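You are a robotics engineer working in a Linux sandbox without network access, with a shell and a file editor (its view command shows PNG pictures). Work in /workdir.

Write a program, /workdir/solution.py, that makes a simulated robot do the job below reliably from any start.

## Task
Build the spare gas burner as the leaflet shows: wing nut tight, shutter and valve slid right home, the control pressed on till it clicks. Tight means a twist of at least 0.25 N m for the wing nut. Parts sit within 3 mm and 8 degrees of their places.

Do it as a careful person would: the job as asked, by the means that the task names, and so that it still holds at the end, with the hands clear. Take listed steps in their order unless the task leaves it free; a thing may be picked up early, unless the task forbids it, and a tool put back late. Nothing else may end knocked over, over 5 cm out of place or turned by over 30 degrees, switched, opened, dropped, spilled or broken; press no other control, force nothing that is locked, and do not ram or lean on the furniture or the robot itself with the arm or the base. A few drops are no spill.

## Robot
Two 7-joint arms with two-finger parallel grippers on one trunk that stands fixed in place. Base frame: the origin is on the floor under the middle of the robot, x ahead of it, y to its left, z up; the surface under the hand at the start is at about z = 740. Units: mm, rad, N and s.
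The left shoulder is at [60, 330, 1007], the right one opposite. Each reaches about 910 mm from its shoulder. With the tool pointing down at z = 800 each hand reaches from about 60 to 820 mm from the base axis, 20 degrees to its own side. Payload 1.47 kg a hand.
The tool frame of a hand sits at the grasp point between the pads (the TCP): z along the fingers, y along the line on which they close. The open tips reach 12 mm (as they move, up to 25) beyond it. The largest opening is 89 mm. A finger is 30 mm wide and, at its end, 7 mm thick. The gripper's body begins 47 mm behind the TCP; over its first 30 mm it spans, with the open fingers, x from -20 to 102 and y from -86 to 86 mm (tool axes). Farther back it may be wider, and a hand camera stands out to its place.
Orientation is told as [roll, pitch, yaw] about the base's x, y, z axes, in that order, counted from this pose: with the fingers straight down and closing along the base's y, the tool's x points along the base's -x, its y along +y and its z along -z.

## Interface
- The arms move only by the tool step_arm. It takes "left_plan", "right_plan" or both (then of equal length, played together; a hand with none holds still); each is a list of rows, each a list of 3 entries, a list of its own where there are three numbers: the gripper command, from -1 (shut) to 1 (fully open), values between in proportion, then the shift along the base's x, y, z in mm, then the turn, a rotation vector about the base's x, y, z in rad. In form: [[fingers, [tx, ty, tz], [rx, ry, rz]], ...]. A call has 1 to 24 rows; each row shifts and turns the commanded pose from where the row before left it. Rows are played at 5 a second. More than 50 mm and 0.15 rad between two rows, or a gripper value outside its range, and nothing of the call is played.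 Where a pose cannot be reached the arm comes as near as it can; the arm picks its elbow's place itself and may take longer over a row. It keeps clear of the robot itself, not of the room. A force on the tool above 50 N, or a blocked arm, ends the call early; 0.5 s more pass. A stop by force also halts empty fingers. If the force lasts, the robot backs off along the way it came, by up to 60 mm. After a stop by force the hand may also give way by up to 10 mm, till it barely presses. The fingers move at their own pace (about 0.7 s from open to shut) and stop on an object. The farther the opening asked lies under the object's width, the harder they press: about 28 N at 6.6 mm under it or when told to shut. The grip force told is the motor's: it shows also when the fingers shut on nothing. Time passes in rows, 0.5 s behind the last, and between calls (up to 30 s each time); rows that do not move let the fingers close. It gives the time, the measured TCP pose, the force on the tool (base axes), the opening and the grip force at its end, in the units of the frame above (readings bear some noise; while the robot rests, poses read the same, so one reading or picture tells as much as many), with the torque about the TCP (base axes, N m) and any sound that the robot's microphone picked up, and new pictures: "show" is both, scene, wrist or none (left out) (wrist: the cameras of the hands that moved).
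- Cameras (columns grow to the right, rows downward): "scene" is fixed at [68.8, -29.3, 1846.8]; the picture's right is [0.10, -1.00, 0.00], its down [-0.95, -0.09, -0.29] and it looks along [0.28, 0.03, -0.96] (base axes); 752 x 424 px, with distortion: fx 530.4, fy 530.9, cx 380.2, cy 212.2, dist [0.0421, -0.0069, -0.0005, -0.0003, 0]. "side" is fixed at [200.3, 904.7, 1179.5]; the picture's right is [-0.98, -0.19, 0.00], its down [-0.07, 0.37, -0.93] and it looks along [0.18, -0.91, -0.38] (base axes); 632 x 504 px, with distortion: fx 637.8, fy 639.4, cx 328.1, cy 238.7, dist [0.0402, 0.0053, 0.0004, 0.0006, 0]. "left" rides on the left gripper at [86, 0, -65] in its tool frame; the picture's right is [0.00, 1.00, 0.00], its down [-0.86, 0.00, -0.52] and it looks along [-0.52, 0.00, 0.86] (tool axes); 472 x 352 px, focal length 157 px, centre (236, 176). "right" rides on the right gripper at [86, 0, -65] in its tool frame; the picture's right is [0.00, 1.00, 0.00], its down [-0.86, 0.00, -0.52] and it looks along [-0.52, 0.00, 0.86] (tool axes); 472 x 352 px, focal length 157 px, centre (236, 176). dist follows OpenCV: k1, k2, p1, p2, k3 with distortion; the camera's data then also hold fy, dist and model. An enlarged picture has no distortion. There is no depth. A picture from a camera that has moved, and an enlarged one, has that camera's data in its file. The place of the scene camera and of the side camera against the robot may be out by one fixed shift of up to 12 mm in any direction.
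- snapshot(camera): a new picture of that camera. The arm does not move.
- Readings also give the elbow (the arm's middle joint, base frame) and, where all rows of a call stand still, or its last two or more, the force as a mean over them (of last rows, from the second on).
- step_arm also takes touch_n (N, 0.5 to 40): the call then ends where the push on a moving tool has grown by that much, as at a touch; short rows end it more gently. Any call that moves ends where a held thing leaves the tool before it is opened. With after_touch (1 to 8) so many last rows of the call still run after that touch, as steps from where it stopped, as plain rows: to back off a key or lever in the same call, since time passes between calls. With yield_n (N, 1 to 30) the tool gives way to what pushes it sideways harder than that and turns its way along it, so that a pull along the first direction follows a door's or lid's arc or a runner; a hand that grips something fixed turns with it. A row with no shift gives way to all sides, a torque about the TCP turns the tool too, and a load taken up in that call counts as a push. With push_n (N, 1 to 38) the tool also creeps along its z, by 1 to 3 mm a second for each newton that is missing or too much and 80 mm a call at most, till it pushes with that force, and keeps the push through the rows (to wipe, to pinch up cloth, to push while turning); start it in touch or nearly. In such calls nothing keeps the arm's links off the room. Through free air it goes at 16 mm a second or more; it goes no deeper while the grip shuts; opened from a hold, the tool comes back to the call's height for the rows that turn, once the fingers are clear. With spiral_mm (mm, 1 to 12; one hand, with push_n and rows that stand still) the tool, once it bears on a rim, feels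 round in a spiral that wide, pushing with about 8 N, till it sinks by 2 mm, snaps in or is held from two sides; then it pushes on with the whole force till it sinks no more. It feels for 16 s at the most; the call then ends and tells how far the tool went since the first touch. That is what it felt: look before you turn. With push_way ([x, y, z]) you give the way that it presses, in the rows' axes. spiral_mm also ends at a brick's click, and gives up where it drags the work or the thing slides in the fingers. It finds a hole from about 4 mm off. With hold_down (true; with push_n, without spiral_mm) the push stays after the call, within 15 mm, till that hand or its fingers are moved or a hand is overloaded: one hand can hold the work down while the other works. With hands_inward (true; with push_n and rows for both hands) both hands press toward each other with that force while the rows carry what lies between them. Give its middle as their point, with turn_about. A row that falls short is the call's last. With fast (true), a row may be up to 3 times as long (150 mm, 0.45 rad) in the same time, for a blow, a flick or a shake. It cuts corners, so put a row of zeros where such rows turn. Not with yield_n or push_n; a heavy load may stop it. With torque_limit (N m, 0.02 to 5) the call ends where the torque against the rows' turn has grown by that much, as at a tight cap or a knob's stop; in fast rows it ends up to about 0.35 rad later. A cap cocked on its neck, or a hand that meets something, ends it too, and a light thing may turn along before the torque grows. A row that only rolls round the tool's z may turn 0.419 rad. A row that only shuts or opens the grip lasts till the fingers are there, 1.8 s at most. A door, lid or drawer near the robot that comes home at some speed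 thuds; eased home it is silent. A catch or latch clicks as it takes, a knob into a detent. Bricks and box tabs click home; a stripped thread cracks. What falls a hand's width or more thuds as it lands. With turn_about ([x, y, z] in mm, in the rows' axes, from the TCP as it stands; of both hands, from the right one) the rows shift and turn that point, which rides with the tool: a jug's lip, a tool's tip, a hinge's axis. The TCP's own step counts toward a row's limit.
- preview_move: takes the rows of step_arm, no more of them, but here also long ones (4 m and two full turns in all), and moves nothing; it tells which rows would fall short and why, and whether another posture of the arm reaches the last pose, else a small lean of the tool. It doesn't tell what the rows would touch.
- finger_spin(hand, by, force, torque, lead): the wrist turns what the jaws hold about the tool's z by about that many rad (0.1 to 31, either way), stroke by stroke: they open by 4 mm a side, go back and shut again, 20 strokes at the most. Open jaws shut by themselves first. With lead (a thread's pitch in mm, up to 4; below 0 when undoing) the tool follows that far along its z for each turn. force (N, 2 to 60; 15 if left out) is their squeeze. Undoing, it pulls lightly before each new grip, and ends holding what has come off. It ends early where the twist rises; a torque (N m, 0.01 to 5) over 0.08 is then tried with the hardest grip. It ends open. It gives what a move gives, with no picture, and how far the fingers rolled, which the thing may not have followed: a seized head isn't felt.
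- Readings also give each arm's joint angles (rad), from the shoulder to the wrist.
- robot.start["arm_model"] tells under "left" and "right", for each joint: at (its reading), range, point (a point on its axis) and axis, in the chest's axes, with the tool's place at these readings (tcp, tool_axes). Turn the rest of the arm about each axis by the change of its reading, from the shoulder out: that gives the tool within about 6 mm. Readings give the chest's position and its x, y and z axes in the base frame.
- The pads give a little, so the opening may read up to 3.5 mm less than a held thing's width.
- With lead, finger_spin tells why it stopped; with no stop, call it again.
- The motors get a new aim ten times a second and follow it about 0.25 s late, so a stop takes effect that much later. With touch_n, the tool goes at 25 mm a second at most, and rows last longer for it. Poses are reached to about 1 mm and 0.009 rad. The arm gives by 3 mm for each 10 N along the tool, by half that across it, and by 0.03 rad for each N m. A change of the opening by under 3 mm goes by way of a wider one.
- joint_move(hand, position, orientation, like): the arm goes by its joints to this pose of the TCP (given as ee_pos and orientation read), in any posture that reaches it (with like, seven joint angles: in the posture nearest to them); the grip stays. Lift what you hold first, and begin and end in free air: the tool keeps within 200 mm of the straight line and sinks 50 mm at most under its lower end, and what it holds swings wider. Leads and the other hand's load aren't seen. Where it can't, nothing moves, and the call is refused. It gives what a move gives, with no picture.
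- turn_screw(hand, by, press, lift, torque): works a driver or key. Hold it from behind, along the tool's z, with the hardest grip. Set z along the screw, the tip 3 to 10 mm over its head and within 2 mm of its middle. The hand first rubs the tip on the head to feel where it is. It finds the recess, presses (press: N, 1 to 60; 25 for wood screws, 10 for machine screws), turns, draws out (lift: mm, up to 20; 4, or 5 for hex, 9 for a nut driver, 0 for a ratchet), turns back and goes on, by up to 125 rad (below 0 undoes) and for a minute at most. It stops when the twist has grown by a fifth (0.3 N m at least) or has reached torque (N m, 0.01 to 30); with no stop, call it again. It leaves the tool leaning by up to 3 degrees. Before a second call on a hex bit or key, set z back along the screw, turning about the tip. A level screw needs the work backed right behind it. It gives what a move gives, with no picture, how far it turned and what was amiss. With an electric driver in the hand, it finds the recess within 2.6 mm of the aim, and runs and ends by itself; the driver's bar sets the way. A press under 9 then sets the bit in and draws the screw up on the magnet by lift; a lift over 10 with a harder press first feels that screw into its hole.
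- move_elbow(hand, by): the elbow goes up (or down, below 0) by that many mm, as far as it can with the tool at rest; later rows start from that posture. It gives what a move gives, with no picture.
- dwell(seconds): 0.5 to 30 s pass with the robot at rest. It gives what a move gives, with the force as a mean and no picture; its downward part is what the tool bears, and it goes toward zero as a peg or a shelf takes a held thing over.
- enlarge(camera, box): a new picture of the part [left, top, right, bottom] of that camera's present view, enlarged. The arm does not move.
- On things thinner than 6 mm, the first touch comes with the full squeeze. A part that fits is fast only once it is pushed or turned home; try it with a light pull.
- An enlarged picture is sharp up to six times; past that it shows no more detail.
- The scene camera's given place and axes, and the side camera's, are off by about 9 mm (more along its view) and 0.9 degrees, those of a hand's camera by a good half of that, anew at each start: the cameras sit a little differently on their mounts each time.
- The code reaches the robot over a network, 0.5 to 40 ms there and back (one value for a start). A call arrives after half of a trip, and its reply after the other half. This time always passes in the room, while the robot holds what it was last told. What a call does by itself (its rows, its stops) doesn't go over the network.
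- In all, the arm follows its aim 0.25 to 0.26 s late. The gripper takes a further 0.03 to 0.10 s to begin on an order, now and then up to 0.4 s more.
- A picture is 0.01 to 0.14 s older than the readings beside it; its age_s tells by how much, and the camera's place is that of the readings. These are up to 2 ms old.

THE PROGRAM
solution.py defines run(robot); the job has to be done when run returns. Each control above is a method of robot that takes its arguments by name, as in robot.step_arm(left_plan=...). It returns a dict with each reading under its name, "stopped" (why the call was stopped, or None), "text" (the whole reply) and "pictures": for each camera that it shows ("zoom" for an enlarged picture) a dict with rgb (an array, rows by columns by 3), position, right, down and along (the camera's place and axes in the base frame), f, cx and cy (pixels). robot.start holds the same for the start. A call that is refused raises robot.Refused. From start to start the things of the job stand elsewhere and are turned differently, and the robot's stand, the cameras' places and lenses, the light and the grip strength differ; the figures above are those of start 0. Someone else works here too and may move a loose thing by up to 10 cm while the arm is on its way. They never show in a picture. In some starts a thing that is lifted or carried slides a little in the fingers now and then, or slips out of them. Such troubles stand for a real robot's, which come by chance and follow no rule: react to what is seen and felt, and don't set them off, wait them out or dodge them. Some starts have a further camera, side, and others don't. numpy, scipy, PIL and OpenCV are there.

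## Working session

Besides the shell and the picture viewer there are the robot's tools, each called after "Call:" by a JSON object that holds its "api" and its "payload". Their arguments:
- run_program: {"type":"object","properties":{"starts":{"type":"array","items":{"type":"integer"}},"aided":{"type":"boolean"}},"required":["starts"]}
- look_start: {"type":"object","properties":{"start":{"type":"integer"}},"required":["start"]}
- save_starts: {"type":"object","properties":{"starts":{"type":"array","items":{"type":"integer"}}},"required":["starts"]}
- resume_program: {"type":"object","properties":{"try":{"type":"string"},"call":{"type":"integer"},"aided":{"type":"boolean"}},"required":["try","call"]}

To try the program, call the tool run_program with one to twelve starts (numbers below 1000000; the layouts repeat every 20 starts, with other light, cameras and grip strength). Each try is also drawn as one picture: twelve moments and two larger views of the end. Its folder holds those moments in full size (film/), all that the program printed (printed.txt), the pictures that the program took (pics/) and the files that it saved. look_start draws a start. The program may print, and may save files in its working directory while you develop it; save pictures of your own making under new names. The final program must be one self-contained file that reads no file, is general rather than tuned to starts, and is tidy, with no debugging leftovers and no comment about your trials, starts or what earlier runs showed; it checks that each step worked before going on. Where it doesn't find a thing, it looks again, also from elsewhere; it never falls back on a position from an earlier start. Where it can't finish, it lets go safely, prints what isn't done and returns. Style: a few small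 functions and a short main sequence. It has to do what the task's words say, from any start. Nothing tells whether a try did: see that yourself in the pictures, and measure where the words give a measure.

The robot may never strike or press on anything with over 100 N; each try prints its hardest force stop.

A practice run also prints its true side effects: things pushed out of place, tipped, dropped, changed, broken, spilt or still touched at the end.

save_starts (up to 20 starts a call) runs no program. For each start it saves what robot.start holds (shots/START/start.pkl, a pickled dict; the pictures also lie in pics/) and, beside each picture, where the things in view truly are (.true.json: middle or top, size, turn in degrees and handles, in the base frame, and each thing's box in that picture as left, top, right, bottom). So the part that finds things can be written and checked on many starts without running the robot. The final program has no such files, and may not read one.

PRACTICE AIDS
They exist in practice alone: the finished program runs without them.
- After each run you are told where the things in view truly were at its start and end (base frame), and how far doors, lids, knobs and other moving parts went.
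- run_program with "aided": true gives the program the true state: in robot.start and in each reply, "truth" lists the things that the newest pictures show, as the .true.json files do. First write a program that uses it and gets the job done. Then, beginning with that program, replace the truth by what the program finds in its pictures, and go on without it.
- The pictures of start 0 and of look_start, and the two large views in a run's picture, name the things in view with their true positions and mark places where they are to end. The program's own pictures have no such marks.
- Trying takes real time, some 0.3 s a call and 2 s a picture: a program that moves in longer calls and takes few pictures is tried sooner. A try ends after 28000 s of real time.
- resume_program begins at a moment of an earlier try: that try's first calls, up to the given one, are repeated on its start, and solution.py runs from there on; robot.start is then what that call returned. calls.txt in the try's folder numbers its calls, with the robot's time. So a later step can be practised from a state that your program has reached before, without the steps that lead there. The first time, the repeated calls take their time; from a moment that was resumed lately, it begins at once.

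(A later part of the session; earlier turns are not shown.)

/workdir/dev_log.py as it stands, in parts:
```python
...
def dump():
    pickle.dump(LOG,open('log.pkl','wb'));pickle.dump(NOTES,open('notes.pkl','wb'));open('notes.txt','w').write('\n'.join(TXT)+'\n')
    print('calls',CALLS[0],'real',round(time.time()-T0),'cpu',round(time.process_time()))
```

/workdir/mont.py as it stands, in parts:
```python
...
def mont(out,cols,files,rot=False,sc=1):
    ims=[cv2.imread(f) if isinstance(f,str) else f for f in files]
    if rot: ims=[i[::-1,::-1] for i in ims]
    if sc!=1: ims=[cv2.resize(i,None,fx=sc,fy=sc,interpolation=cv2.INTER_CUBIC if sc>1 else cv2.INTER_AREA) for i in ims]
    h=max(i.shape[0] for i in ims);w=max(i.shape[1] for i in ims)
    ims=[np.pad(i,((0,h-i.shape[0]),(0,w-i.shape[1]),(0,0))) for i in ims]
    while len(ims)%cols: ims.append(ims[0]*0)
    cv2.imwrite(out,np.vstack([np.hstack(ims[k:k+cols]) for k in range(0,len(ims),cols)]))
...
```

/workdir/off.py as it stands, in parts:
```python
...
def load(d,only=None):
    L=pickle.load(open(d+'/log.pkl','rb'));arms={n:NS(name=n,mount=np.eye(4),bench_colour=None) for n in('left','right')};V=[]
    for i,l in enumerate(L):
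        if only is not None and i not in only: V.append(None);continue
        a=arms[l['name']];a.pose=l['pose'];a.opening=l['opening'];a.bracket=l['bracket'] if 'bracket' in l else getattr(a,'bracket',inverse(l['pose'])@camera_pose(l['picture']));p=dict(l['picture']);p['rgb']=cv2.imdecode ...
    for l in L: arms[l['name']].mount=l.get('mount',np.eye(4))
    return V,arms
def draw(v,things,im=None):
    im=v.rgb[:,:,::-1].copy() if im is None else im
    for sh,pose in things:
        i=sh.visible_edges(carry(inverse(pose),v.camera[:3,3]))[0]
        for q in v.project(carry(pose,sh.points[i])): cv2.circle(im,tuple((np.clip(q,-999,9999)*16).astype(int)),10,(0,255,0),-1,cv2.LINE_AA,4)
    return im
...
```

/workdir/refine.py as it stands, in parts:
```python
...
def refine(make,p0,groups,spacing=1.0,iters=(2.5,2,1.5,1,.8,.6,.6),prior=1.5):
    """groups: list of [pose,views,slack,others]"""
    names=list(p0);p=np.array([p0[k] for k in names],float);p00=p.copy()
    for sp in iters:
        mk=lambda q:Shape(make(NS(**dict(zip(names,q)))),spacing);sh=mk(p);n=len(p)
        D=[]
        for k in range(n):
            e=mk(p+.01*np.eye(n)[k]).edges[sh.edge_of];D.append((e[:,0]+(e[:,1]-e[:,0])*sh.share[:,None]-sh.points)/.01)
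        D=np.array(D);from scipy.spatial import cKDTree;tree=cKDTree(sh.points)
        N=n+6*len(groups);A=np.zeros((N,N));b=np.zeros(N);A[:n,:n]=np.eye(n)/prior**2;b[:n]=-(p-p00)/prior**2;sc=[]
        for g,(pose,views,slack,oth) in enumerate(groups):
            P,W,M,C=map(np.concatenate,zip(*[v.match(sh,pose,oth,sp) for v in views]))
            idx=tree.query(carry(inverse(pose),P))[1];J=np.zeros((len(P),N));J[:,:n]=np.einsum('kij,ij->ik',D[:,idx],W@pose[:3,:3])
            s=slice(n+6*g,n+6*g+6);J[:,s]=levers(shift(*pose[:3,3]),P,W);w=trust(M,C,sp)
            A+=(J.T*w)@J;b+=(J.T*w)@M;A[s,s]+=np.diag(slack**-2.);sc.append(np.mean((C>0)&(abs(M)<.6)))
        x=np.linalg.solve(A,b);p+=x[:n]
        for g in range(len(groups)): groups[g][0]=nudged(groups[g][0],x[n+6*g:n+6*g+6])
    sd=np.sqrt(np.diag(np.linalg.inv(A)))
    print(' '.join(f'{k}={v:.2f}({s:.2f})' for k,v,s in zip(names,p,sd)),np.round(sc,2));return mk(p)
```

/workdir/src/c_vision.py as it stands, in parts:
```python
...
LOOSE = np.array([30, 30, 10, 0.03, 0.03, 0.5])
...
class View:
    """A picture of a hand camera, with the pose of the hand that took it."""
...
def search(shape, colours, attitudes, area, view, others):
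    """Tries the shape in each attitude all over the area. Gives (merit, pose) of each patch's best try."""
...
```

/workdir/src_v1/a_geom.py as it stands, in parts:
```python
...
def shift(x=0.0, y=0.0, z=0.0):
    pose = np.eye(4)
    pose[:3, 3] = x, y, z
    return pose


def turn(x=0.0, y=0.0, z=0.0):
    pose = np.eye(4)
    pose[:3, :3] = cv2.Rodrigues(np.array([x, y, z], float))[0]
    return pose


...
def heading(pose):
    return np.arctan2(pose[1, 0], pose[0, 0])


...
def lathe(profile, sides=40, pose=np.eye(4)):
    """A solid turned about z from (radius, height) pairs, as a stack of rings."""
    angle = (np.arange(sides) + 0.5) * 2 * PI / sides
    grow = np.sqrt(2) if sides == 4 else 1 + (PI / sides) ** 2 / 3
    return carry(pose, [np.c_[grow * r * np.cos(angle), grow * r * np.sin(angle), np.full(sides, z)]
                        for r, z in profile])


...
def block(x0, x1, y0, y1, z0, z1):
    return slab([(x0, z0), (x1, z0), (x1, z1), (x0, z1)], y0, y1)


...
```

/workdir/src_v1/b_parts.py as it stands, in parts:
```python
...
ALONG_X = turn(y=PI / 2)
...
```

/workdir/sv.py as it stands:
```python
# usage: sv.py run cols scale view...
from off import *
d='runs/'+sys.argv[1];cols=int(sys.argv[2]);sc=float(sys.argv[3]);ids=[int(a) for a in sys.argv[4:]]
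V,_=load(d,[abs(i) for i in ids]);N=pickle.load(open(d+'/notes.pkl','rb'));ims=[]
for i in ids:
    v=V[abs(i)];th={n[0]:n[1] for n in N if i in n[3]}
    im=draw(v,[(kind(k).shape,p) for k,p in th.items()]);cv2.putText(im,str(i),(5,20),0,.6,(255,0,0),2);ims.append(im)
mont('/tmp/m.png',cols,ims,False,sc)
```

```bash
cd /workdir && for n in 101 119 104 108; do echo $n; grep -v "  err" runs/018_start$n/notes.txt | grep -B4 SWING | cut -c1-170 | tail -5; done; grep -h "grip\|carried" runs/018_start103/notes.txt | cut -c1-120
```

```text
101
485 631.1 plan pot support 1 left 8.20 11.80 0.37
492 643.7   fit pot support 1 [93] 0.74 [442.9 308.0 747.0] moved [0.1 -0.0 0.0 | 0.0 0.0 -0.1]
498 651.6 grip 11.70 [0.7 -0.1 1.2] [1.92, -1.419, -1.456, 2.007, -1.054, 1.792, -2.047]
499 651.6   fit pot support 1 [94] 0.64 [431.8 304.2 750.3] moved [-11.7 -3.9 2.7 | -2.0 6.5 0.6]
502 659.9 SWING [9.5 -15.0 3.0 | 0.3 0.4 5.7] 628.10 2.92 [3.06, -1.182, -1.705, 1.012, -1.185, 1.428, 0.084]
119
161 237.6   fit flame ring [29] 0.97 [720.5 -207.1 740.0] moved [-1.4 0.4 0.0 | -0.0 0.0 0.0]
168 244.7       unsettled [0.0 -0.7 0.0 | -0.3 0.1 0.3]
171 248.6 grip 79.20 [1.1 0.6 -0.5] [2.822, -1.164, -2.25, 1.176, -0.88, 1.176, -0.22]
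172 248.6   fit flame ring [30] 0.96 [720.6 -207.0 740.4] moved [0.4 0.3 -0.1 | -0.3 0.1 -0.0]
175 254.2 SWING [-31.8 93.8 4.2 | 0.0 0.0 0.7] 635.73 2.92 [3.063, -1.316, -1.588, 0.998, -1.346, 1.689, 0.094]
104
256 305.1 plan flame ring right 0.58 79.40 0.00
263 321.0   fit flame ring [41] 0.95 [597.6 -169.4 740.0] moved [0.2 1.2 -0.0 | 0.0 -0.0 -0.0]
267 327.7 grip 79.80 [0.5 0.3 -0.3] [2.716, -0.81, -2.309, 1.812, -0.773, 0.88, 0.52]
268 327.7   fit flame ring [42] 0.94 [597.2 -169.0 740.0] moved [-0.4 0.4 0.2 | 0.1 -0.2 0.0]
271 333.5 SWING [-9.0 61.8 -0.6 | 0.0 -0.2 4.7] 610.44 3.22 [3.061, -1.253, -1.6, 1.253, -1.255, 1.648, 0.613]
108
148 210.2 plan flame ring right 0.26 79.40 0.00
155 226.1   fit flame ring [28] 0.96 [645.5 -277.8 740.0] moved [-0.3 0.7 -0.0 | 0.0 -0.0 -0.0]
167 238.3 grip 80.10 [0.6 -0.2 0.5] [2.599, -0.85, -2.367, 1.691, -0.735, 0.913, 0.314]
168 238.3   fit flame ring [29] 0.97 [645.3 -277.8 740.3] moved [0.0 0.2 0.2 | 0.2 -0.0 0.0]
171 245.0 SWING [-5.8 19.5 2.4 | 0.1 0.1 4.1] 576.41 2.29 [3.061, -1.23, -1.618, 1.33, -1.234, 1.611, -0.253]
102 149.6 grip 4.90 [1.1 -0.5 -0.5] [1.145, -0.154, -1.571, 2.752, 0.243, 0.415, -0.269]
107 157.8 carried 4.90 [-0.1 -0.5 -1.3] [0.986, 0.25, -0.461, 2.026, 0.304, 0.695, 1.0]
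131 190.9 grip 20.90 [-0.9 -1.2 0.0] [0.967, 0.475, -0.072, 1.979, 0.056, 0.691, -0.721]
136 198.0 carried 20.90 [0.3 -0.7 -4.8] [0.658, 0.471, -0.169, 1.613, 0.096, 1.065, -1.223]
155 226.5 grip 79.10 [-0.9 -0.1 0.9] [0.518, 0.524, -0.412, 2.033, 0.333, 0.644, -0.307]
160 235.4 carried 78.80 [0.1 0.3 -0.8] [0.799, 0.607, -0.25, 1.539, 0.173, 1.012, -0.407]
183 261.4 grip 27.40 [-0.6 -0.4 -0.5] [0.36, 0.508, -0.517, 2.059, 0.389, 0.667, -0.414]
188 269.4 carried 27.40 [0.1 -0.3 -1.9] [0.784, 0.557, -0.229, 1.487, 0.127, 1.107, -0.37]
216 300.1 grip 16.60 [0.2 0.7 0.2] [0.686, 0.171, -0.473, 2.532, 0.176, 0.463, -0.162]
221 307.0 carried 16.60 [0.1 1.8 0.4] [0.745, 0.569, -0.18, 1.461, 0.098, 1.129, -1.14]
364 479.6 grip 4.50 [-0.8 0.1 -0.1] [0.977, 0.574, -1.051, 2.115, 0.691, 0.845, 1.576]
369 489.7 carried 5.40 [-1.0 -0.6 -3.2] [1.096, 0.435, -0.761, 1.787, 0.346, 1.066, 0.328]
401 530.9 grip 33.00 [-0.9 -0.2 -0.3] [0.579, 0.202, 0.178, 2.421, -0.07, 0.525, -0.908]
406 538.9 carried 33.00 [-0.1 0.7 0.6] [0.333, 0.449, 0.051, 1.831, -0.012, 0.857, -1.293]
427 564.5 grip 23.70 [0.2 0.6 1.0] [0.361, 0.166, 0.066, 2.478, -0.012, 0.497, -1.311]
432 571.7 carried 23.70 [-1.0 -0.5 -1.1] [0.319, 0.435, 0.005, 1.85, 0.035, 0.857, -1.388]
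466 607.5 grip 31.20 [0.4 -0.2 0.3] [0.353, 0.005, 0.038, 2.738, 0.0, 0.4, -0.047]
471 614.2 carried 30.80 [0.1 0.3 0.7] [0.319, 0.386, 0.049, 1.796, -0.009, 0.956, -1.316]
495 645.8 grip 64.10 [0.6 0.2 0.8] [0.473, -0.099, -0.665, 2.513, -0.105, 0.731, 1.166]
515 666.4 grip 64.10 [-0.5 0.1 -0.4] [0.433, -0.099, -0.621, 2.517, -0.115, 0.726, 1.192]
521 679.2 carried 64.10 [-0.1 -0.2 -1.2] [0.621, 0.815, -0.112, 0.984, 0.08, 1.342, -1.723]
557 714.7 grip 12.50 [0.2 -0.2 -0.2] [0.429, -0.218, -0.538, 2.623, -0.182, 0.749, -0.251]
562 724.6 carried 11.90 [0.0 0.8 -0.5] [0.6, 0.572, -0.291, 1.41, 0.14, 1.21, -1.941]
594 756.5 grip 12.30 [-1.0 -0.2 0.4] [0.494, -0.267, -0.487, 2.674, -0.188, 0.747, -0.124]
599 765.2 carried 12.10 [0.6 0.1 -1.4] [0.723, 0.117, -0.211, 2.047, 0.037, 0.984, -0.18]
619 787.1 grip 12.10 [0.6 0.6 0.9] [0.466, -0.283, -0.321, 2.707, -0.145, 0.738, -0.017]
624 797.0 carried 12.10 [0.8 1.2 -1.3] [0.721, 0.447, 0.003, 1.581, 0.002, 1.119, 1.627]
```

```bash
cd /workdir && python - <<'E'
import pickle,numpy as np
s=pickle.load(open('shots/0/start.pkl','rb'))
m=s['arm_model']['right'];print(m if len(str(m))<1500 else str(m)[:1500])
for n in range(0,20,3):
    s=pickle.load(open(f'shots/{n}/start.pkl','rb'));print(s['left_joint angles'],s['right_joint angles'],s['chest position'])
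E
for n in 104 108 101; do echo $n; grep -h "plan\|grip\|carried" runs/018_start$n/notes.txt | cut -c1-120 | awk '/plan/{printf "%s %s %s:", $4,$5,$6; next} {sub(/.*\] \[/,"["); printf " %s\n",$0}' | tail -12; done
```

```text
{'at': [1.46485, -0.46757, -0.8697, 2.07502, -0.35849, 1.39225, -2.42356], 'range': [[-3.05433, 3.05433], [-2.02458, 2.05949], [-3.05433, 3.05433], [-0.05236, 3.15905], [-3.05433, 3.05433], [-1.65806, 3.10669], [-3.05433, 3.05433]], 'point': [[60.0, -330.0, 0.0], [60.0, -330.0, 0.0], [46.0, -461.3, 261.6], [89.1, -435.5, 276.8], [370.6, -225.8, 287.7], [370.6, -225.8, 287.7], [428.0, -175.9, 190.8]], 'axis': [[0.0, 0.0, 1.0], [-0.9944, 0.1057, 0.0], [-0.0476, -0.4481, 0.8927], [-0.5693, 0.7465, 0.3444], [0.7416, 0.6471, -0.1767], [-0.6576, 0.7534, -0.0011], [0.0013, -0.0003, -1.0]], 'slides': [False, False, False, False, False, False, False], 'tcp': [428.2, -175.9, 41.0], 'tool_axes': [[-1.0, 0.0004, -0.0013], [0.0004, 1.0, -0.0003], [0.0013, -0.0003, -1.0]]}
[0.62, -0.456, -0.271, 2.107, -0.119, 1.478, -2.756] [1.464, -0.468, -0.869, 2.075, -0.358, 1.393, -2.424] [0.2, -0.0, 1007.1]
[1.065, -0.445, -0.393, 2.049, -0.166, 1.51, -2.424] [1.503, -0.86, -0.881, 2.072, -0.628, 1.682, -2.388] [0.1, -0.0, 1006.7]
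[0.096, 0.098, 0.405, 1.768, -0.04, 1.285, -2.632] [1.41, -0.52, -0.85, 2.162, -0.393, 1.358, -2.424] [0.1, 0.1, 1006.6]
[0.684, -0.244, -0.246, 2.178, -0.063, 1.201, -2.674] [1.449, -0.489, -0.852, 2.068, -0.367, 1.419, -2.424] [0.2, -0.1, 1006.8]
[0.497, 0.033, 0.101, 1.957, -0.003, 1.152, -2.541] [1.295, -0.93, -0.656, 2.147, -0.524, 1.778, -2.398] [-0.1, 0.0, 1007.0]
[0.922, -0.173, -0.407, 1.976, -0.07, 1.326, -2.602] [1.333, -0.658, -0.761, 2.142, -0.436, 1.515, -2.428] [0.1, -0.1, 1006.9]
[1.29, -0.408, -0.927, 2.077, -0.333, 1.333, -2.655] [1.419, -0.496, -0.853, 2.143, -0.375, 1.356, -2.429] [0.1, 0.1, 1007.0]
104
drip pan right:drip pan left: [1.651, 0.93, -0.661, 1.531, 0.592, 0.677, -1.326]
 [1.801, 0.597, -1.354, 2.049, 0.485, 0.908, -0.702]
casting left 0.23: [2.321, 0.269, -1.555, 2.665, 0.536, 0.536, -1.299]
 [1.335, 0.581, -1.009, 1.752, 0.539, 1.114, -1.555]
flame ring right: [2.716, -0.81, -2.309, 1.812, -0.773, 0.88, 0.52]
108
drip pan left: [1.087, 0.654, 0.024, 1.801, -0.213, 0.463, -1.082]
 [0.977, 0.232, -0.328, 1.993, -0.202, 0.918, 0.002]
casting left 0.47: [0.956, 0.042, -0.354, 2.627, 0.031, 0.475, 1.871]
 [0.813, 0.377, -0.295, 1.765, 0.124, 1.019, -1.096]
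flame ring right: [2.599, -0.85, -2.367, 1.691, -0.735, 0.913, 0.314]
101
 [0.908, 0.819, -0.595, 1.159, 0.443, 1.292, -0.492]
wing nut right: [0.475, 0.867, -0.684, 1.566, 0.639, 0.939, -0.808]
 [0.841, 0.798, -0.464, 1.148, 0.319, 1.278, -1.223]
wind shield left: [2.566, -0.876, -2.309, 1.511, -0.705, 1.07, 1.381]
 [2.784, -0.813, -2.047, 1.499, -0.735, 1.283, 0.873]
shutter right 0.42: [0.532, 0.237, -0.093, 2.368, 0.058, 0.541, -1.265]
 [0.442, 0.576, -0.138, 1.634, 0.105, 0.939, -1.37]
valve right 1.08: [0.447, 0.209, -0.175, 2.419, 0.086, 0.522, -0.833]
 [0.733, 0.625, -0.531, 1.642, 0.36, 0.976, 1.592]
control right 0.04: [0.778, 0.073, -0.663, 2.669, 0.122, 0.421, -0.309]
 [0.67, 0.557, -0.424, 1.592, 0.265, 1.047, -1.197]
pot support 1: [1.92, -1.419, -1.456, 2.007, -1.054, 1.792, -2.047]
```

```bash
cd /workdir && grep -v "  err\|stop: " runs/018_start109/notes.txt | awk '($1>=92&&$1<=125)||($1>=755&&$1<=832)' | cut -c1-150 | awk 'NR<=24||NR>=38'; grep -h "seated" runs/018_*/notes.txt | sort -k4,5 -s | cut -d' ' -f4- | awk '{k=$1" "($2~/\[/?"":$2); sub(/^[^\[]*/,""); a[k]=a[k]" "$0} END{for(k in a) print k,substr(a[k],1,330)}'
```

```text
95 140.6   fit drip pan [14] 0.97 [337.8 -299.6 740.0] moved [1.1 0.8 0.0 | 0.0 -0.0 0.0]
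103 149.5 grip 0.20 [0.1 -0.7 0.3] [1.166, 0.719, 0.103, 1.667, -0.422, 0.616, -0.489]
104 150.4 SETBACK drip pan the fingers did not close on the drip pan as they should
104 150.4 plan drip pan left 0.23 3 0.00
108 157.9   fit drip pan [15] 0.01 [339.0 -288.1 740.0] moved [1.2 11.5 -0.0 | 0.0 -0.0 0.0]
755 935.1 after [-0.1 -0.6 -30.5 | -0.2 0.0 -0.2] [0.4 -0.3 -0.1] True
756 935.1   fit pot support 3 [139] 0.92 [416.1 157.6 810.3] moved [1.2 2.1 -0.2 | 1.1 -0.8 -0.1]
762 939.7       unsettled [-1.0 1.0 -0.2 | -0.1 0.2 0.0]
763 941.1 after [-0.0 1.2 -28.6 | 0.4 0.1 0.0] [0.0 -1.1 -1.1] True
764 941.1   fit pot support 3 [140] 0.94 [416.0 153.1 808.9] moved [1.1 -0.6 0.3 | -0.3 -0.5 -0.3]
768 944.8 after [-0.9 2.0 -28.6 | 0.1 -0.1 -0.1] [-0.8 -0.9 -0.2] True
769 944.8   fit pot support 3 [141] 0.94 [415.5 152.5 808.5] moved [-0.2 -0.3 -0.1 | -0.3 0.1 0.0]
772 948.1 after [0.4 1.7 -28.1 | -0.0 -0.1 -0.1] [-1.7 -0.9 1.4] True
773 948.1   fit pot support 3 [142] 0.94 [415.3 152.9 807.9] moved [0.9 -0.3 -0.3 | -0.4 -0.8 0.0]
776 951.1 after [-0.2 0.7 -28.6 | 0.0 -0.2 -0.1] [-0.6 -0.3 -0.3] True
777 951.1   fit pot support 3 [143] 0.95 [413.3 151.0 808.7] moved [-1.7 -3.2 0.0 | -2.2 1.1 -0.5]
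780 953.9 after [-0.4 1.7 -30.0 | 0.0 0.2 0.4] [-0.4 0.0 0.5] True
781 953.9   fit pot support 3 [144] 0.93 [417.7 156.8 810.3] moved [2.5 3.6 0.3 | 2.4 -1.7 0.6]
787 958.7       unsettled [0.2 -0.2 -1.2 | -0.2 -0.1 -0.1]
788 960.1 after [1.6 0.4 -27.5 | 0.1 0.3 -0.1] [-0.2 0.4 -0.9] True
789 960.1   fit pot support 3 [145] 0.89 [412.7 157.1 807.0] moved [-0.5 2.5 -0.5 | 0.7 -0.7 -0.0]
795 964.9       unsettled [-1.4 0.5 -1.3 | 0.0 -0.3 -0.0]
796 965.9 after [-1.0 -0.9 -29.4 | -0.2 -0.4 -0.0] [0.4 -0.1 -1.2] True
797 965.9   fit pot support 3 [146] 0.95 [413.3 150.9 809.9] moved [-2.5 -4.9 0.4 | -2.7 2.0 0.0]
825 991.4 after [0.1 0.8 -2.1 | -0.1 -0.3 0.1] [0.8 -0.4 1.1] True
826 991.4   fit pot support 3 [153] 0.93 [415.9 154.0 782.4] moved [1.0 -0.3 0.3 | 0.0 -0.5 0.0]
829 995.2   fit stand [154] 0.50 [499.7 82.2 740.0] moved [-0.2 0.1 -0.0 | -0.0 -0.0 -0.1]
830 995.2   fit pot support 3 [155] 0.92 [417.2 153.8 783.3] moved [1.3 -0.2 0.8 | 0.5 0.7 -0.1]
830 995.2 seated pot support 3 [1.7 2.2 3.3 | -0.5 0.7 -0.1]
830 995.2 plan pot support 4 left 0.15 11.80 0.00
casting   [-0.1 0.8 -0.2 | -0.1 -0.1 -0.1] [-0.2 -0.4 -0.2 | -0.2 0.2 0.5] [-0.2 0.7 0.3 | -0.1 0.2 -0.1] [-0.7 0.6 -0.3 | -0.1 0.1 -0.2] [0.3 -0.4 0.4 | -0.3 -0.5 0.2] [0.8 0.0 1.5 | -0.2 -0.3 0.0] [0.8 -0.2 -0.2 | -0.1 0.2 0.4] [0.9 0.3 0.9 | 0.4 -0.6 -0.1] [0.9 -0.7 0.6 | 0.1 -0.2 0.2] [1.6 1.2 1.0 | 0.0 -0.5 -0.3]
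cap   [-0.1 0.2 0.0 | -0.4 -0.8 0.1] [-0.2 -0.3 -0.3 | -0.4 -0.3 0.4] [-0.6 -0.3 -0.5 | 0.8 0.6 -0.1] [-0.7 -0.4 -0.0 | 0.8 0.4 0.1] [0.1 0.4 -0.4 | -0.6 -0.7 0.0] [0.1 -0.6 -0.4 | -0.5 -0.6 -0.0] [0.3 0.3 -0.4 | -0.8 -0.9 0.2]
wing nut  [0.2 0.1 -7.1 | -0.4 0.0 -44.8] [0.1 -0.3 -7.2 | -0.5 -0.1 -40.5] [0.2 -0.0 -7.7 | -0.2 0.1 -38.2] [-0.4 0.6 -6.1 | -0.0 0.2 -48.0] [-0.0 0.1 -7.2 | -0.3 -0.1 -39.6] [-0.0 0.5 -6.7 | 0.7 -0.5 -41.3] [0.0 -0.3 -6.8 | -0.5 -0.6 -46.6]
shutter   [-0.6 0.4 0.1 | -0.1 -0.6 0.7] [-0.7 0.2 -0.3 | 0.2 -0.1 0.3] [-0.8 0.5 0.2 | -0.1 2.8 0.5] [-1.3 0.4 0.3 | 0.0 0.1 0.3] [-1.5 0.2 0.7 | 0.1 -0.1 0.0] [-1.5 0.6 1.5 | -0.2 0.2 0.7] [-2.8 -0.1 -3.4 | -0.1 3.5 0.3]
wind shield  [-0.4 -0.5 0.6 | 0.0 -0.1 -0.1] [-0.6 -0.5 1.1 | 0.1 -0.1 -0.1] [0.4 -0.3 0.7 | -0.1 0.1 -0.1] [-0.1 0.1 0.8 | -0.1 -0.1 -0.1] [-0.1 1.2 0.9 | -0.1 0.0 -0.1] [0.5 -0.4 1.0 | -0.1 -0.1 -0.1] [-0.8 0.5 1.1 | 0.1 -0.1 -0.2]
drip pan  [-0.6 0.6 0.4 | 0.0 0.2 -0.4] [-0.1 -0.8 0.5 | 0.1 0.1 0.1] [-0.1 0.7 0.5 | -0.0 0.1 -0.1] [0.2 -0.6 0.8 | 0.0 0.1 -0.1] [-0.9 -0.5 0.5 | -0.1 0.1 0.1] [-0.4 -0.2 0.6 | -0.1 -0.0 0.0] [0.1 -0.0 0.4 | -0.0 0.1 0.3] [0.2 -0.6 0.8 | -0.0 -0.0 0.1] [-0.1 -0.4 0.3 | 0.1 -0.0 -0.1] [-1.0 0.0 0.8 | -0.1 0.2 0.0]
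valve   [1.6 -0.1 -0.5 | 0.1 -1.2 -0.6] [2.9 0.4 -2.8 | 0.5 -0.2 -0.4] [2.9 1.3 -0.5 | 0.8 -3.2 -0.6] [3.1 0.1 -0.9 | -0.2 -2.8 -0.0] [3.5 -0.6 -0.5 | -0.3 -2.7 0.5] [3.5 -0.8 -1.7 | -1.5 -0.4 1.9] [3.6 -0.7 -0.1 | -0.5 -2.7 -0.7]
pot support  [-2.3 -4.0 2.9 | -0.7 -0.1 0.0] [2.9 -3.7 3.1 | -1.2 0.5 0.2] [-4.9 -3.7 4.8 | -1.7 2.2 -0.1] [-1.8 2.8 3.3 | -0.1 -0.5 0.1] [0.6 0.2 2.3 | 1.7 -0.9 0.0] [1.7 -2.3 3.2 | 0.2 0.7 -0.0] [1.2 2.7 3.1 | 0.2 1.0 -0.1] [-0.2 1.7 5.2 | 0.1 0.0 0.1] [-4.3 3.2 1.7 | 2.9 1.7 -0.5] [3.5 -2.7 5.7 | 0.9 0.3 0.1] [2.6 1.0 3.0 | -1.1 -0.0 0.0
flame ring  [0.3 0.9 0.0 | -0.1 0.1 0.4] [-0.2 0.0 -0.1 | 0.2 -0.1 0.1] [-0.8 1.2 -0.2 | 0.1 0.1 0.3] [0.1 -0.8 0.1 | -0.1 -0.2 -0.3] [-0.4 0.4 -0.4 | -0.3 -0.0 -0.1] [-1.1 0.9 -0.0 | -0.2 0.3 -0.1] [-0.4 -0.9 0.2 | 0.3 0.1 0.2]
control   [0.3 -0.1 -0.2 | 0.4 0.8 -0.1] [0.6 0.3 -0.4 | -0.1 0.8 -0.0] [0.6 0.6 -0.6 | 0.2 -0.6 0.1] [1.5 0.1 -0.5 | -0.1 -0.6 0.1] [1.7 -0.3 -1.6 | -1.2 -3.7 -0.0] [1.8 0.8 0.7 | 0.2 -2.0 -0.0] [2.5 -0.2 -0.8 | 0.3 -0.6 0.1]
```

```bash
cd /workdir && cat > st.py <<'E'
import glob,sys,re,collections
P=collections.defaultdict(list)
for d in sorted(glob.glob(f'runs/{sys.argv[1]}*')):
    cur=None;n=0
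    for l in open(d+'/notes.txt'):
        w=l.split()
        if len(w)>2 and w[2]=='after': n+=1
        if len(w)>2 and w[2]=='seated': P[l.split('seated ')[1].split(' [')[0]].append(n);n=0
for k,v in P.items(): print(k,v)
E
python st.py 018; for n in 102 103 105 109; do grep -v "  err\|stop: \|fit stand" runs/018_start$n/notes.txt | awk '/plan valve/{f=1} /plan pot/{f=0} f' | grep -v "plan\|grip\|carried" | cut -d' ' -f3- | cut -c1-110 | awk 'NR>=3 && !/fit control/'; done; grep -h "stroke\|tighten" runs/018_start103/notes.txt | cut -d' ' -f3- | tr '\n' ';'
```

```text
drip pan [1, 1, 2, 2, 1, 2, 1, 1, 1, 2]
casting [2, 2, 1, 6, 1, 1, 1, 1, 2, 1]
flame ring [1, 1, 1, 1, 1, 3, 1]
cap [2, 1, 2, 1, 1, 4, 1]
wing nut [1, 1, 1, 1, 1, 1, 1]
wind shield [1, 1, 1, 1, 1, 1, 1]
shutter [1, 1, 1, 1, 1, 1, 1]
valve [2, 2, 2, 4, 2, 2, 2]
control [1, 1, 1, 1, 1, 1, 4]
pot support 1 [1, 1, 1, 2, 1, 1]
pot support 2 [5, 2, 2, 2, 7, 6]
pot support 3 [1, 1, 1, 2, 13, 1]
pot support 4 [1, 4, 1, 1, 1, 4]
  fit valve [79] 0.72 [492.8 69.5 800.7] moved [-0.1 -0.4 -0.3 | -0.7 0.1 0.0]
      unsettled [-0.5 0.6 -0.6 | -0.1 0.1 0.2]
after [0.2 -0.8 0.6 | -0.1 0.1 0.2] [0.4 -0.1 -2.5] True
  fit valve [81] 0.71 [492.6 71.0 779.1] moved [-0.0 -0.0 -0.3 | 0.2 0.0 -0.1]
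      unsettled [-0.6 0.1 1.0 | -0.3 -0.0 0.2]
after [0.8 0.8 -0.4 | -0.5 0.1 0.2] [0.7 1.3 -1.2] True
  fit valve [82] 0.68 [491.4 47.7 780.6] moved [0.0 0.3 0.2 | 0.1 -0.0 0.1]
  fit valve [84] 0.76 [492.9 51.9 779.5] moved [1.4 4.2 -1.1 | 2.0 -0.2 0.5]
seated valve [3.5 -0.6 -0.5 | -0.3 -2.7 0.5]
      unsettled [-0.4 -1.1 -1.1 | -0.3 0.1 -0.0]
   SOUND ['heard: snap']
after [-1.2 -1.6 0.8 | -0.4 0.2 -0.0] [-3.4 -2.9 13.0] False
seated control [2.5 -0.2 -0.8 | 0.3 -0.6 0.1]
  fit valve [80] 0.83 [586.2 -148.9 801.5] moved [-0.1 0.1 0.2 | -0.1 0.1 -0.2]
      unsettled [-0.8 -0.2 -0.4 | 0.0 -0.3 0.3]
after [-0.1 -0.5 0.3 | 0.3 -0.1 0.4] [-2.2 -2.0 6.3] False
  fit valve [82] 0.83 [586.1 -148.0 779.5] moved [-0.3 1.7 -0.2 | 3.0 0.5 0.1]
      unsettled [0.5 -0.3 0.8 | 0.2 -0.0 -0.0]
after [0.3 0.3 0.3 | 0.4 -0.3 0.3] [1.2 -7.8 0.7] False
  fit valve [83] 0.83 [582.8 -128.1 780.1] moved [-0.6 0.6 0.0 | 1.4 0.8 3.9]
  fit valve [85] 0.89 [584.4 -131.4 777.2] moved [1.6 -3.3 -2.9 | -1.2 -1.6 -3.9]
seated valve [2.9 0.4 -2.8 | 0.5 -0.2 -0.4]
   SOUND ['heard: snap']
after [-0.7 0.4 0.0 | -0.3 0.3 0.1] [-5.7 -3.0 15.9] False
seated control [0.3 -0.1 -0.2 | 0.4 0.8 -0.1]
  fit valve [78] 0.69 [482.4 -116.8 801.3] moved [-0.0 0.6 -1.2 | -0.3 -0.2 -0.2]
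after [0.0 -0.2 1.0 | 0.2 0.2 0.3] [-2.1 1.8 4.6] False
  fit valve [80] 0.74 [482.3 -117.4 779.4] moved [-0.1 -0.3 0.4 | 0.0 0.3 0.3]
      unsettled [0.5 -0.0 0.8 | 0.3 -0.1 0.1]
after [-0.6 12.3 -0.4 | 0.3 -0.1 0.1] [0.3 0.4 -1.7] True
  fit valve [81] 0.77 [481.8 -107.6 780.6] moved [0.4 0.0 -0.1 | -0.1 -0.4 -0.7]
after [-1.1 13.4 -1.5 | 0.0 0.6 0.3] [2.9 -1.0 -2.2] True
  fit valve [82] 0.76 [481.8 -108.6 781.7] moved [-0.0 0.1 -0.0 | 0.1 0.0 -0.0]
after [-0.8 -0.7 -0.4 | -0.1 0.2 0.3] [-1.6 -0.6 -2.5] True
  fit valve [83] 0.75 [481.5 -96.9 781.1] moved [-0.0 -2.2 0.4 | -3.0 -0.1 0.5]
  fit valve [85] 0.81 [482.6 -98.1 779.5] moved [1.1 -1.2 -1.6 | -0.1 -0.8 -0.9]
seated valve [2.9 1.3 -0.5 | 0.8 -3.2 -0.6]
      unsettled [1.2 0.9 0.3 | -0.1 -0.0 0.1]
   SOUND ['heard: snap']
after [-1.4 0.6 0.6 | 0.3 -0.2 -0.0] [-5.8 5.5 15.5] False
seated control [0.6 0.6 -0.6 | 0.2 -0.6 0.1]
  fit valve [99] 0.76 [294.3 -91.6 740.1] moved [-0.7 -0.7 -0.1 | -0.8 0.9 0.0]
  fit valve [100] 0.70 [511.2 -89.9 801.2] moved [0.0 0.5 -1.2 | -0.1 -0.1 0.1]
after [-0.0 0.2 0.9 | 0.3 0.2 -0.3] [-2.1 -0.1 3.7] False
  fit valve [102] 0.70 [511.2 -88.9 779.1] moved [-0.7 0.4 -0.1 | 0.2 0.7 0.9]
      unsettled [0.2 -0.2 0.9 | -0.1 -0.3 -0.0]
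after [0.6 -1.3 -0.5 | 0.7 0.0 0.1] [1.7 -5.5 -5.0] False
  fit valve [103] 0.70 [509.8 -66.6 780.7] moved [0.1 -0.8 0.2 | -0.6 -0.1 -0.3]
  fit valve [105] 0.80 [509.9 -70.7 779.9] moved [0.2 -4.1 -0.8 | -1.4 0.4 -0.3]
seated valve [3.6 -0.7 -0.1 | -0.5 -2.7 -0.7]
   SOUND ['heard: snap']
after [-0.6 1.7 1.1 | 0.1 0.0 -0.0] [-5.6 3.3 13.8] False
seated control [1.5 0.1 -0.5 | -0.1 -0.6 0.1]
stroke 3.62 113.67 [-2.8 -1.4 3.9] 0.03 16.60;stroke 3.68 113.15 [2.2 4.8 -0.4] 0.06 3.90;stroke 3.68 112.67 [-0.6 -0.4 3.5] 0.02 3.90;stroke 3.68 112.44 [-2.3 0.5 2.8] 0.05 3.80;stroke 3.69 111.63 [-2.8 1.3 0.1] 0.00 4.00;stroke 3.68 110.85 [-2.2 1.8 1.0] 0.01 3.90;stroke 3.68 110.30 [0.5 1.8 -0.7] -0.03 4.00;stroke 3.69 109.68 [-0.5 2.6 -0.1] 0.03 4.20;stroke 3.71 109.00 [0.8 4.0 0.0] 0.05 4.10;stroke 3.72 108.29 [4.0 1.9 -2.6] 0.01 3.90;stroke 3.73 107.75 [0.1 -1.8 0.2] 0.01 3.90;stroke 3.73 107.56 [0.6 -3.1 0.0] 0.03 3.80;stroke 3.74 106.28 [-0.5 0.8 0.0] -0.11 3.90;   tighten 0.11 1.56 3.90;   tighten 0.07 1.52 3.90;   tighten 0.15 1.48 3.90;   tighten 0.17 1.44 3.90;   tighten 0.21 1.40 3.90;   tighten 0.18 1.36 3.90;   tighten 0.22 1.32 3.90;   tighten 0.28 1.28 4.30;   tighten 0.26 1.24 4.30;   tighten 0.30 1.20 4.30;   tighten 0.30 1.17 4.30;   tighten 0.31 1.13 4.30;stroke 3.08 106.22 [-0.2 0.5 0.3] -0.23 3.70;   tighten 0.33 1.08 4.30;   tighten 0.40 1.04 4.30;   tighten 0.45 1.00 4.30;
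```

```bash
cd /workdir && for d in runs/018_*; do grep -v "fit stand" $d/notes.txt | grep -B3 "seated wing" | cut -d' ' -f3- | sed 's/.*moved/moved/' | tr '\n' ';' | cut -c1-190; done; grep -v "  err\|stop: " runs/018_start102/notes.txt | awk '/plan pot support 2/{f=1} /plan pot support 3/{f=0} f' | cut -d' ' -f3- | cut -c1-120;  python sv.py 018_start109 4 0.7 135 136 137 138 139 140 145 153
```

```text
   tighten 0.45 0.87 4.40;   tighten 0.42 0.83 4.40;moved [0.4 -0.0 0.4 | 0.4 0.1 0.8];seated wing nut [0.2 0.1 -7.1 | -0.4 0.0 -44.8];
   tighten 0.45 0.87 4.40;   tighten 0.49 0.83 4.40;moved [-0.0 -0.1 -0.1 | -0.0 -0.4 0.3];seated wing nut [0.1 -0.3 -7.2 | -0.5 -0.1 -40.5];
   tighten 0.40 1.04 4.30;   tighten 0.45 1.00 4.30;moved [-0.2 0.4 0.1 | 0.1 0.5 1.2];seated wing nut [0.2 -0.0 -7.7 | -0.2 0.1 -38.2];
   tighten 0.38 0.84 4.50;   tighten 0.50 0.80 4.50;moved [0.2 0.8 1.1 | 0.1 -0.0 0.6];seated wing nut [-0.4 0.6 -6.1 | -0.0 0.2 -48.0];
   tighten 0.40 0.93 4.30;   tighten 0.44 0.89 4.30;moved [0.2 0.3 -0.2 | 0.1 0.3 0.8];seated wing nut [-0.0 0.1 -7.2 | -0.3 -0.1 -39.6];
   tighten 0.39 0.95 4.20;   tighten 0.49 0.91 4.20;moved [0.6 0.2 0.7 | -0.6 -0.6 0.7];seated wing nut [-0.0 0.5 -6.7 | 0.7 -0.5 -41.3];
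   tighten 0.39 0.79 4.40;   tighten 0.45 0.75 4.40;moved [0.6 0.7 1.2 | 0.3 -0.7 0.7];seated wing nut [0.0 -0.3 -6.8 | -0.5 -0.6 -46.6];
plan pot support 2 left 0.25 11.80 0.00
  fit pot support 2 [99] 0.96 [301.5 363.0 747.0] moved [-2.5 -1.7 0.0 | -0.0 -0.0 0.4]
grip 12.40 [-0.3 -0.5 -0.2] [0.77, -0.88, -0.988, 2.861, -0.813, 1.077, 0.616]
  fit pot support 2 [100] 0.95 [304.6 365.8 748.6] moved [2.7 2.6 1.7 | 1.4 -1.0 0.1]
carried 11.90 [0.3 -0.5 -1.2] [1.246, 0.534, -0.377, 1.497, 0.23, 1.127, 1.571]
  fit pot support 2 [101] 0.92 [403.5 -178.4 823.6] moved [-1.8 -0.8 0.2 | -0.6 1.1 -0.4]
  fit stand [102] 0.58 [488.0 -101.4 740.0] moved [0.3 0.1 -0.0 | 0.0 -0.0 -0.0]
      unsettled [0.1 -0.8 -0.4 | -0.1 0.3 0.0]
      unsettled [-0.4 0.9 0.3 | -0.1 0.3 0.0]
after [-1.2 0.3 -30.2 | -0.1 0.3 0.0] [0.2 0.0 1.3] True
  fit pot support 2 [103] 0.91 [407.8 -178.9 809.8] moved [0.3 -0.7 -0.4 | -0.3 -0.3 -0.1]
after [0.4 -1.3 -26.7 | -0.0 0.7 0.2] [1.3 1.2 -1.5] True
  fit pot support 2 [104] 0.96 [406.0 -176.2 806.8] moved [0.2 0.4 0.1 | 0.2 -0.1 0.0]
after [-0.9 0.6 -28.5 | -0.1 -0.4 0.1] [-0.7 0.5 -0.5] True
  fit pot support 2 [105] 0.90 [407.0 -177.4 808.8] moved [-0.2 1.1 0.3 | 0.6 0.2 -0.3]
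after [-0.4 -0.0 -29.0 | 0.1 0.1 -0.2] [-0.4 0.3 -1.8] True
  fit pot support 2 [106] 0.93 [406.9 -178.7 808.8] moved [0.3 -0.8 -0.2 | -0.2 0.0 0.8]
after [-0.0 -1.2 -2.6 | 0.7 0.2 -0.2] [0.9 -0.1 0.5] True
  fit pot support 2 [107] 0.93 [407.7 -177.1 782.7] moved [1.5 -0.4 0.1 | -0.5 -1.1 -0.4]
  fit stand [108] 0.64 [488.0 -101.4 740.0] moved [-0.0 0.0 -0.0 | 0.0 -0.0 0.0]
  fit pot support 2 [109] 0.89 [410.0 -175.1 783.1] moved [2.3 2.0 0.4 | 0.7 0.1 0.4]
seated pot support 2 [2.9 -3.7 3.1 | -1.2 0.5 0.2]
```

View /tmp/m.png

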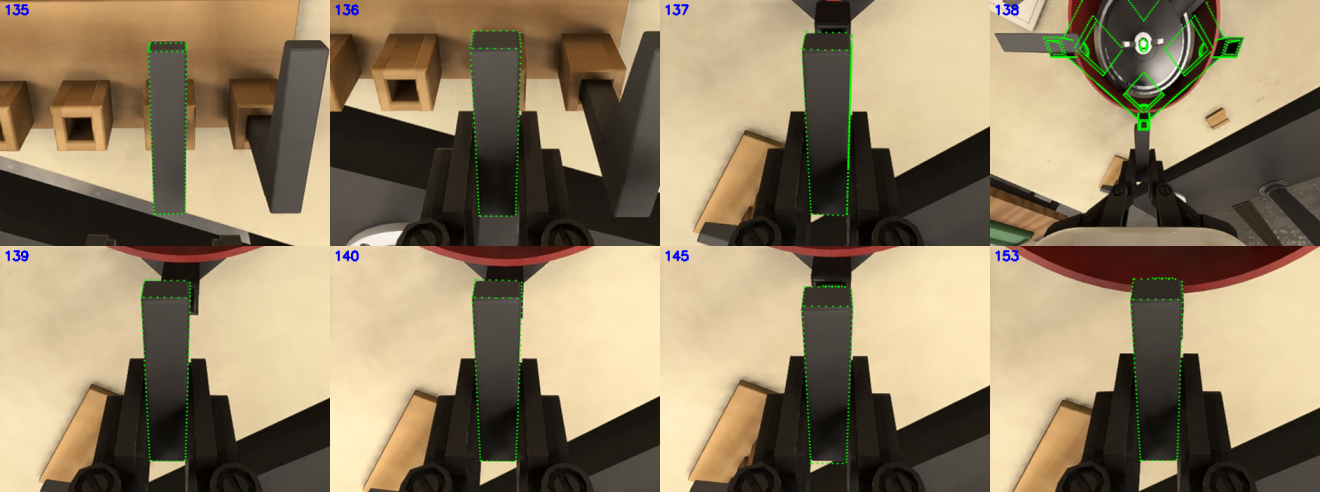

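```bash
cd /workdir && cat > rf.py <<'E'
from refine import *
RUNS=[f'runs/018_start{n}' for n in (102,103,105,106,109,113)]
def collect():
    G={}
    for d in RUNS:
        N=pickle.load(open(d+'/notes.pkl','rb'));L=[l for l in open(d+'/notes.txt')];tags={};prev=''
        import re
        for i,l in enumerate(L):
            m=re.search(r'fit (.*) \[(\d+)\] ',l)
            if m:
                t='grip' if ' grip ' in L[i-1] else 'carried' if 'carried' in L[i-1] else 'hover' if ' plan ' in L[i-1] else 'seated' if 'seated' in L[i+1] else 'other'
                tags[int(m[2])]=t
        N=[n for n in N if len(n[3])==1 and n[2]>.45 and (tags[n[3][0]]!='other' or n[0]=='stand')]
        V,_=load(d,[n[3][0] for n in N])
        for n in N:
            v=V[n[3][0]];v.image=v.image.astype(np.float16);G.setdefault(n[0].rstrip(' 1234'),[]).append((tags[n[3][0]],n[1],v.__dict__))
    for k,g in G.items(): pickle.dump(g,open(f'/tmp/g_{k}.pkl','wb'))
def get(k):
    out=[]
    for t,p,d in pickle.load(open(f'/tmp/g_{k}.pkl','rb')):
        v=View.__new__(View);v.__dict__=d;v.image=v.image.astype(np.float32);out.append((t,p,v))
    return out
def flat(p,z=None): return shift(*p[:2,3],p[2,3] if z is None else z)@turn(z=heading(p))
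def groups(k,z0=740,zs=None,tilt=1e-4):
    G=[]
    for t,p,v in get(k):
        if t in('hover','grip'): G.append([flat(p,z0),[v],np.array([9,9,.01,tilt,tilt,.3]),()])
        elif t=='seated' and zs: G.append([flat(p,zs),[v],np.array([9,9,.01,tilt,tilt,.3]),()])
        elif t=='carried': G.append([p,[v],LOOSE,()])
    return G
def show(sh,G,n=8,sc=.7): mont('/tmp/m.png',4,[draw(g[1][0],[(sh,g[0])]) for g in G[:n]],False,sc)
if __name__=='__main__': collect()
E
sed -i 's/,np.round(sc,2));return/,np.mean(sc).round(2));return/' refine.py; python rf.py; cat > t_c.py <<'E'
from rf import *
def valve(p): return [block(-p.a,p.a,-p.b,p.b,0,p.h),lathe([(0,p.h),(p.r1,p.h),(p.r1,p.h1),(p.r2,p.h1),(p.r2,p.h2-p.c),(p.r3,p.h2),(0,p.h2)],20),
   lathe([(0,-p.n),(2.9,-p.n),(p.nr,-p.n+1.8),(p.nr,-p.a),(0,-p.a)],16,shift(z=p.nz)@ALONG_X),lathe([(0,p.a),(p.tr,p.a),(p.tr,p.t),(0,p.t)],16,shift(z=p.tz)@ALONG_X)]
G=groups('valve',zs=780);sh=refine(valve,dict(a=14.8,b=11.8,h=41.6,r1=8,h1=47.7,r2=3.4,r3=2.5,c=1.5,h2=58.8,n=31,nr=4.9,nz=29.7,tr=6.6,t=29.5,tz=29.7),G);show(sh,G,12)
E
python t_c.py
```

```text
a=14.99(0.03) b=11.82(0.01) h=39.92(0.05) r1=7.78(0.02) h1=46.88(0.06) r2=3.45(0.02) r3=2.35(0.04) c=0.88(0.07) h2=59.03(0.06) n=31.27(0.06) nr=5.06(0.03) nz=28.28(0.09) tr=6.80(0.02) t=29.65(0.05) tz=28.07(0.08) 0.81
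```

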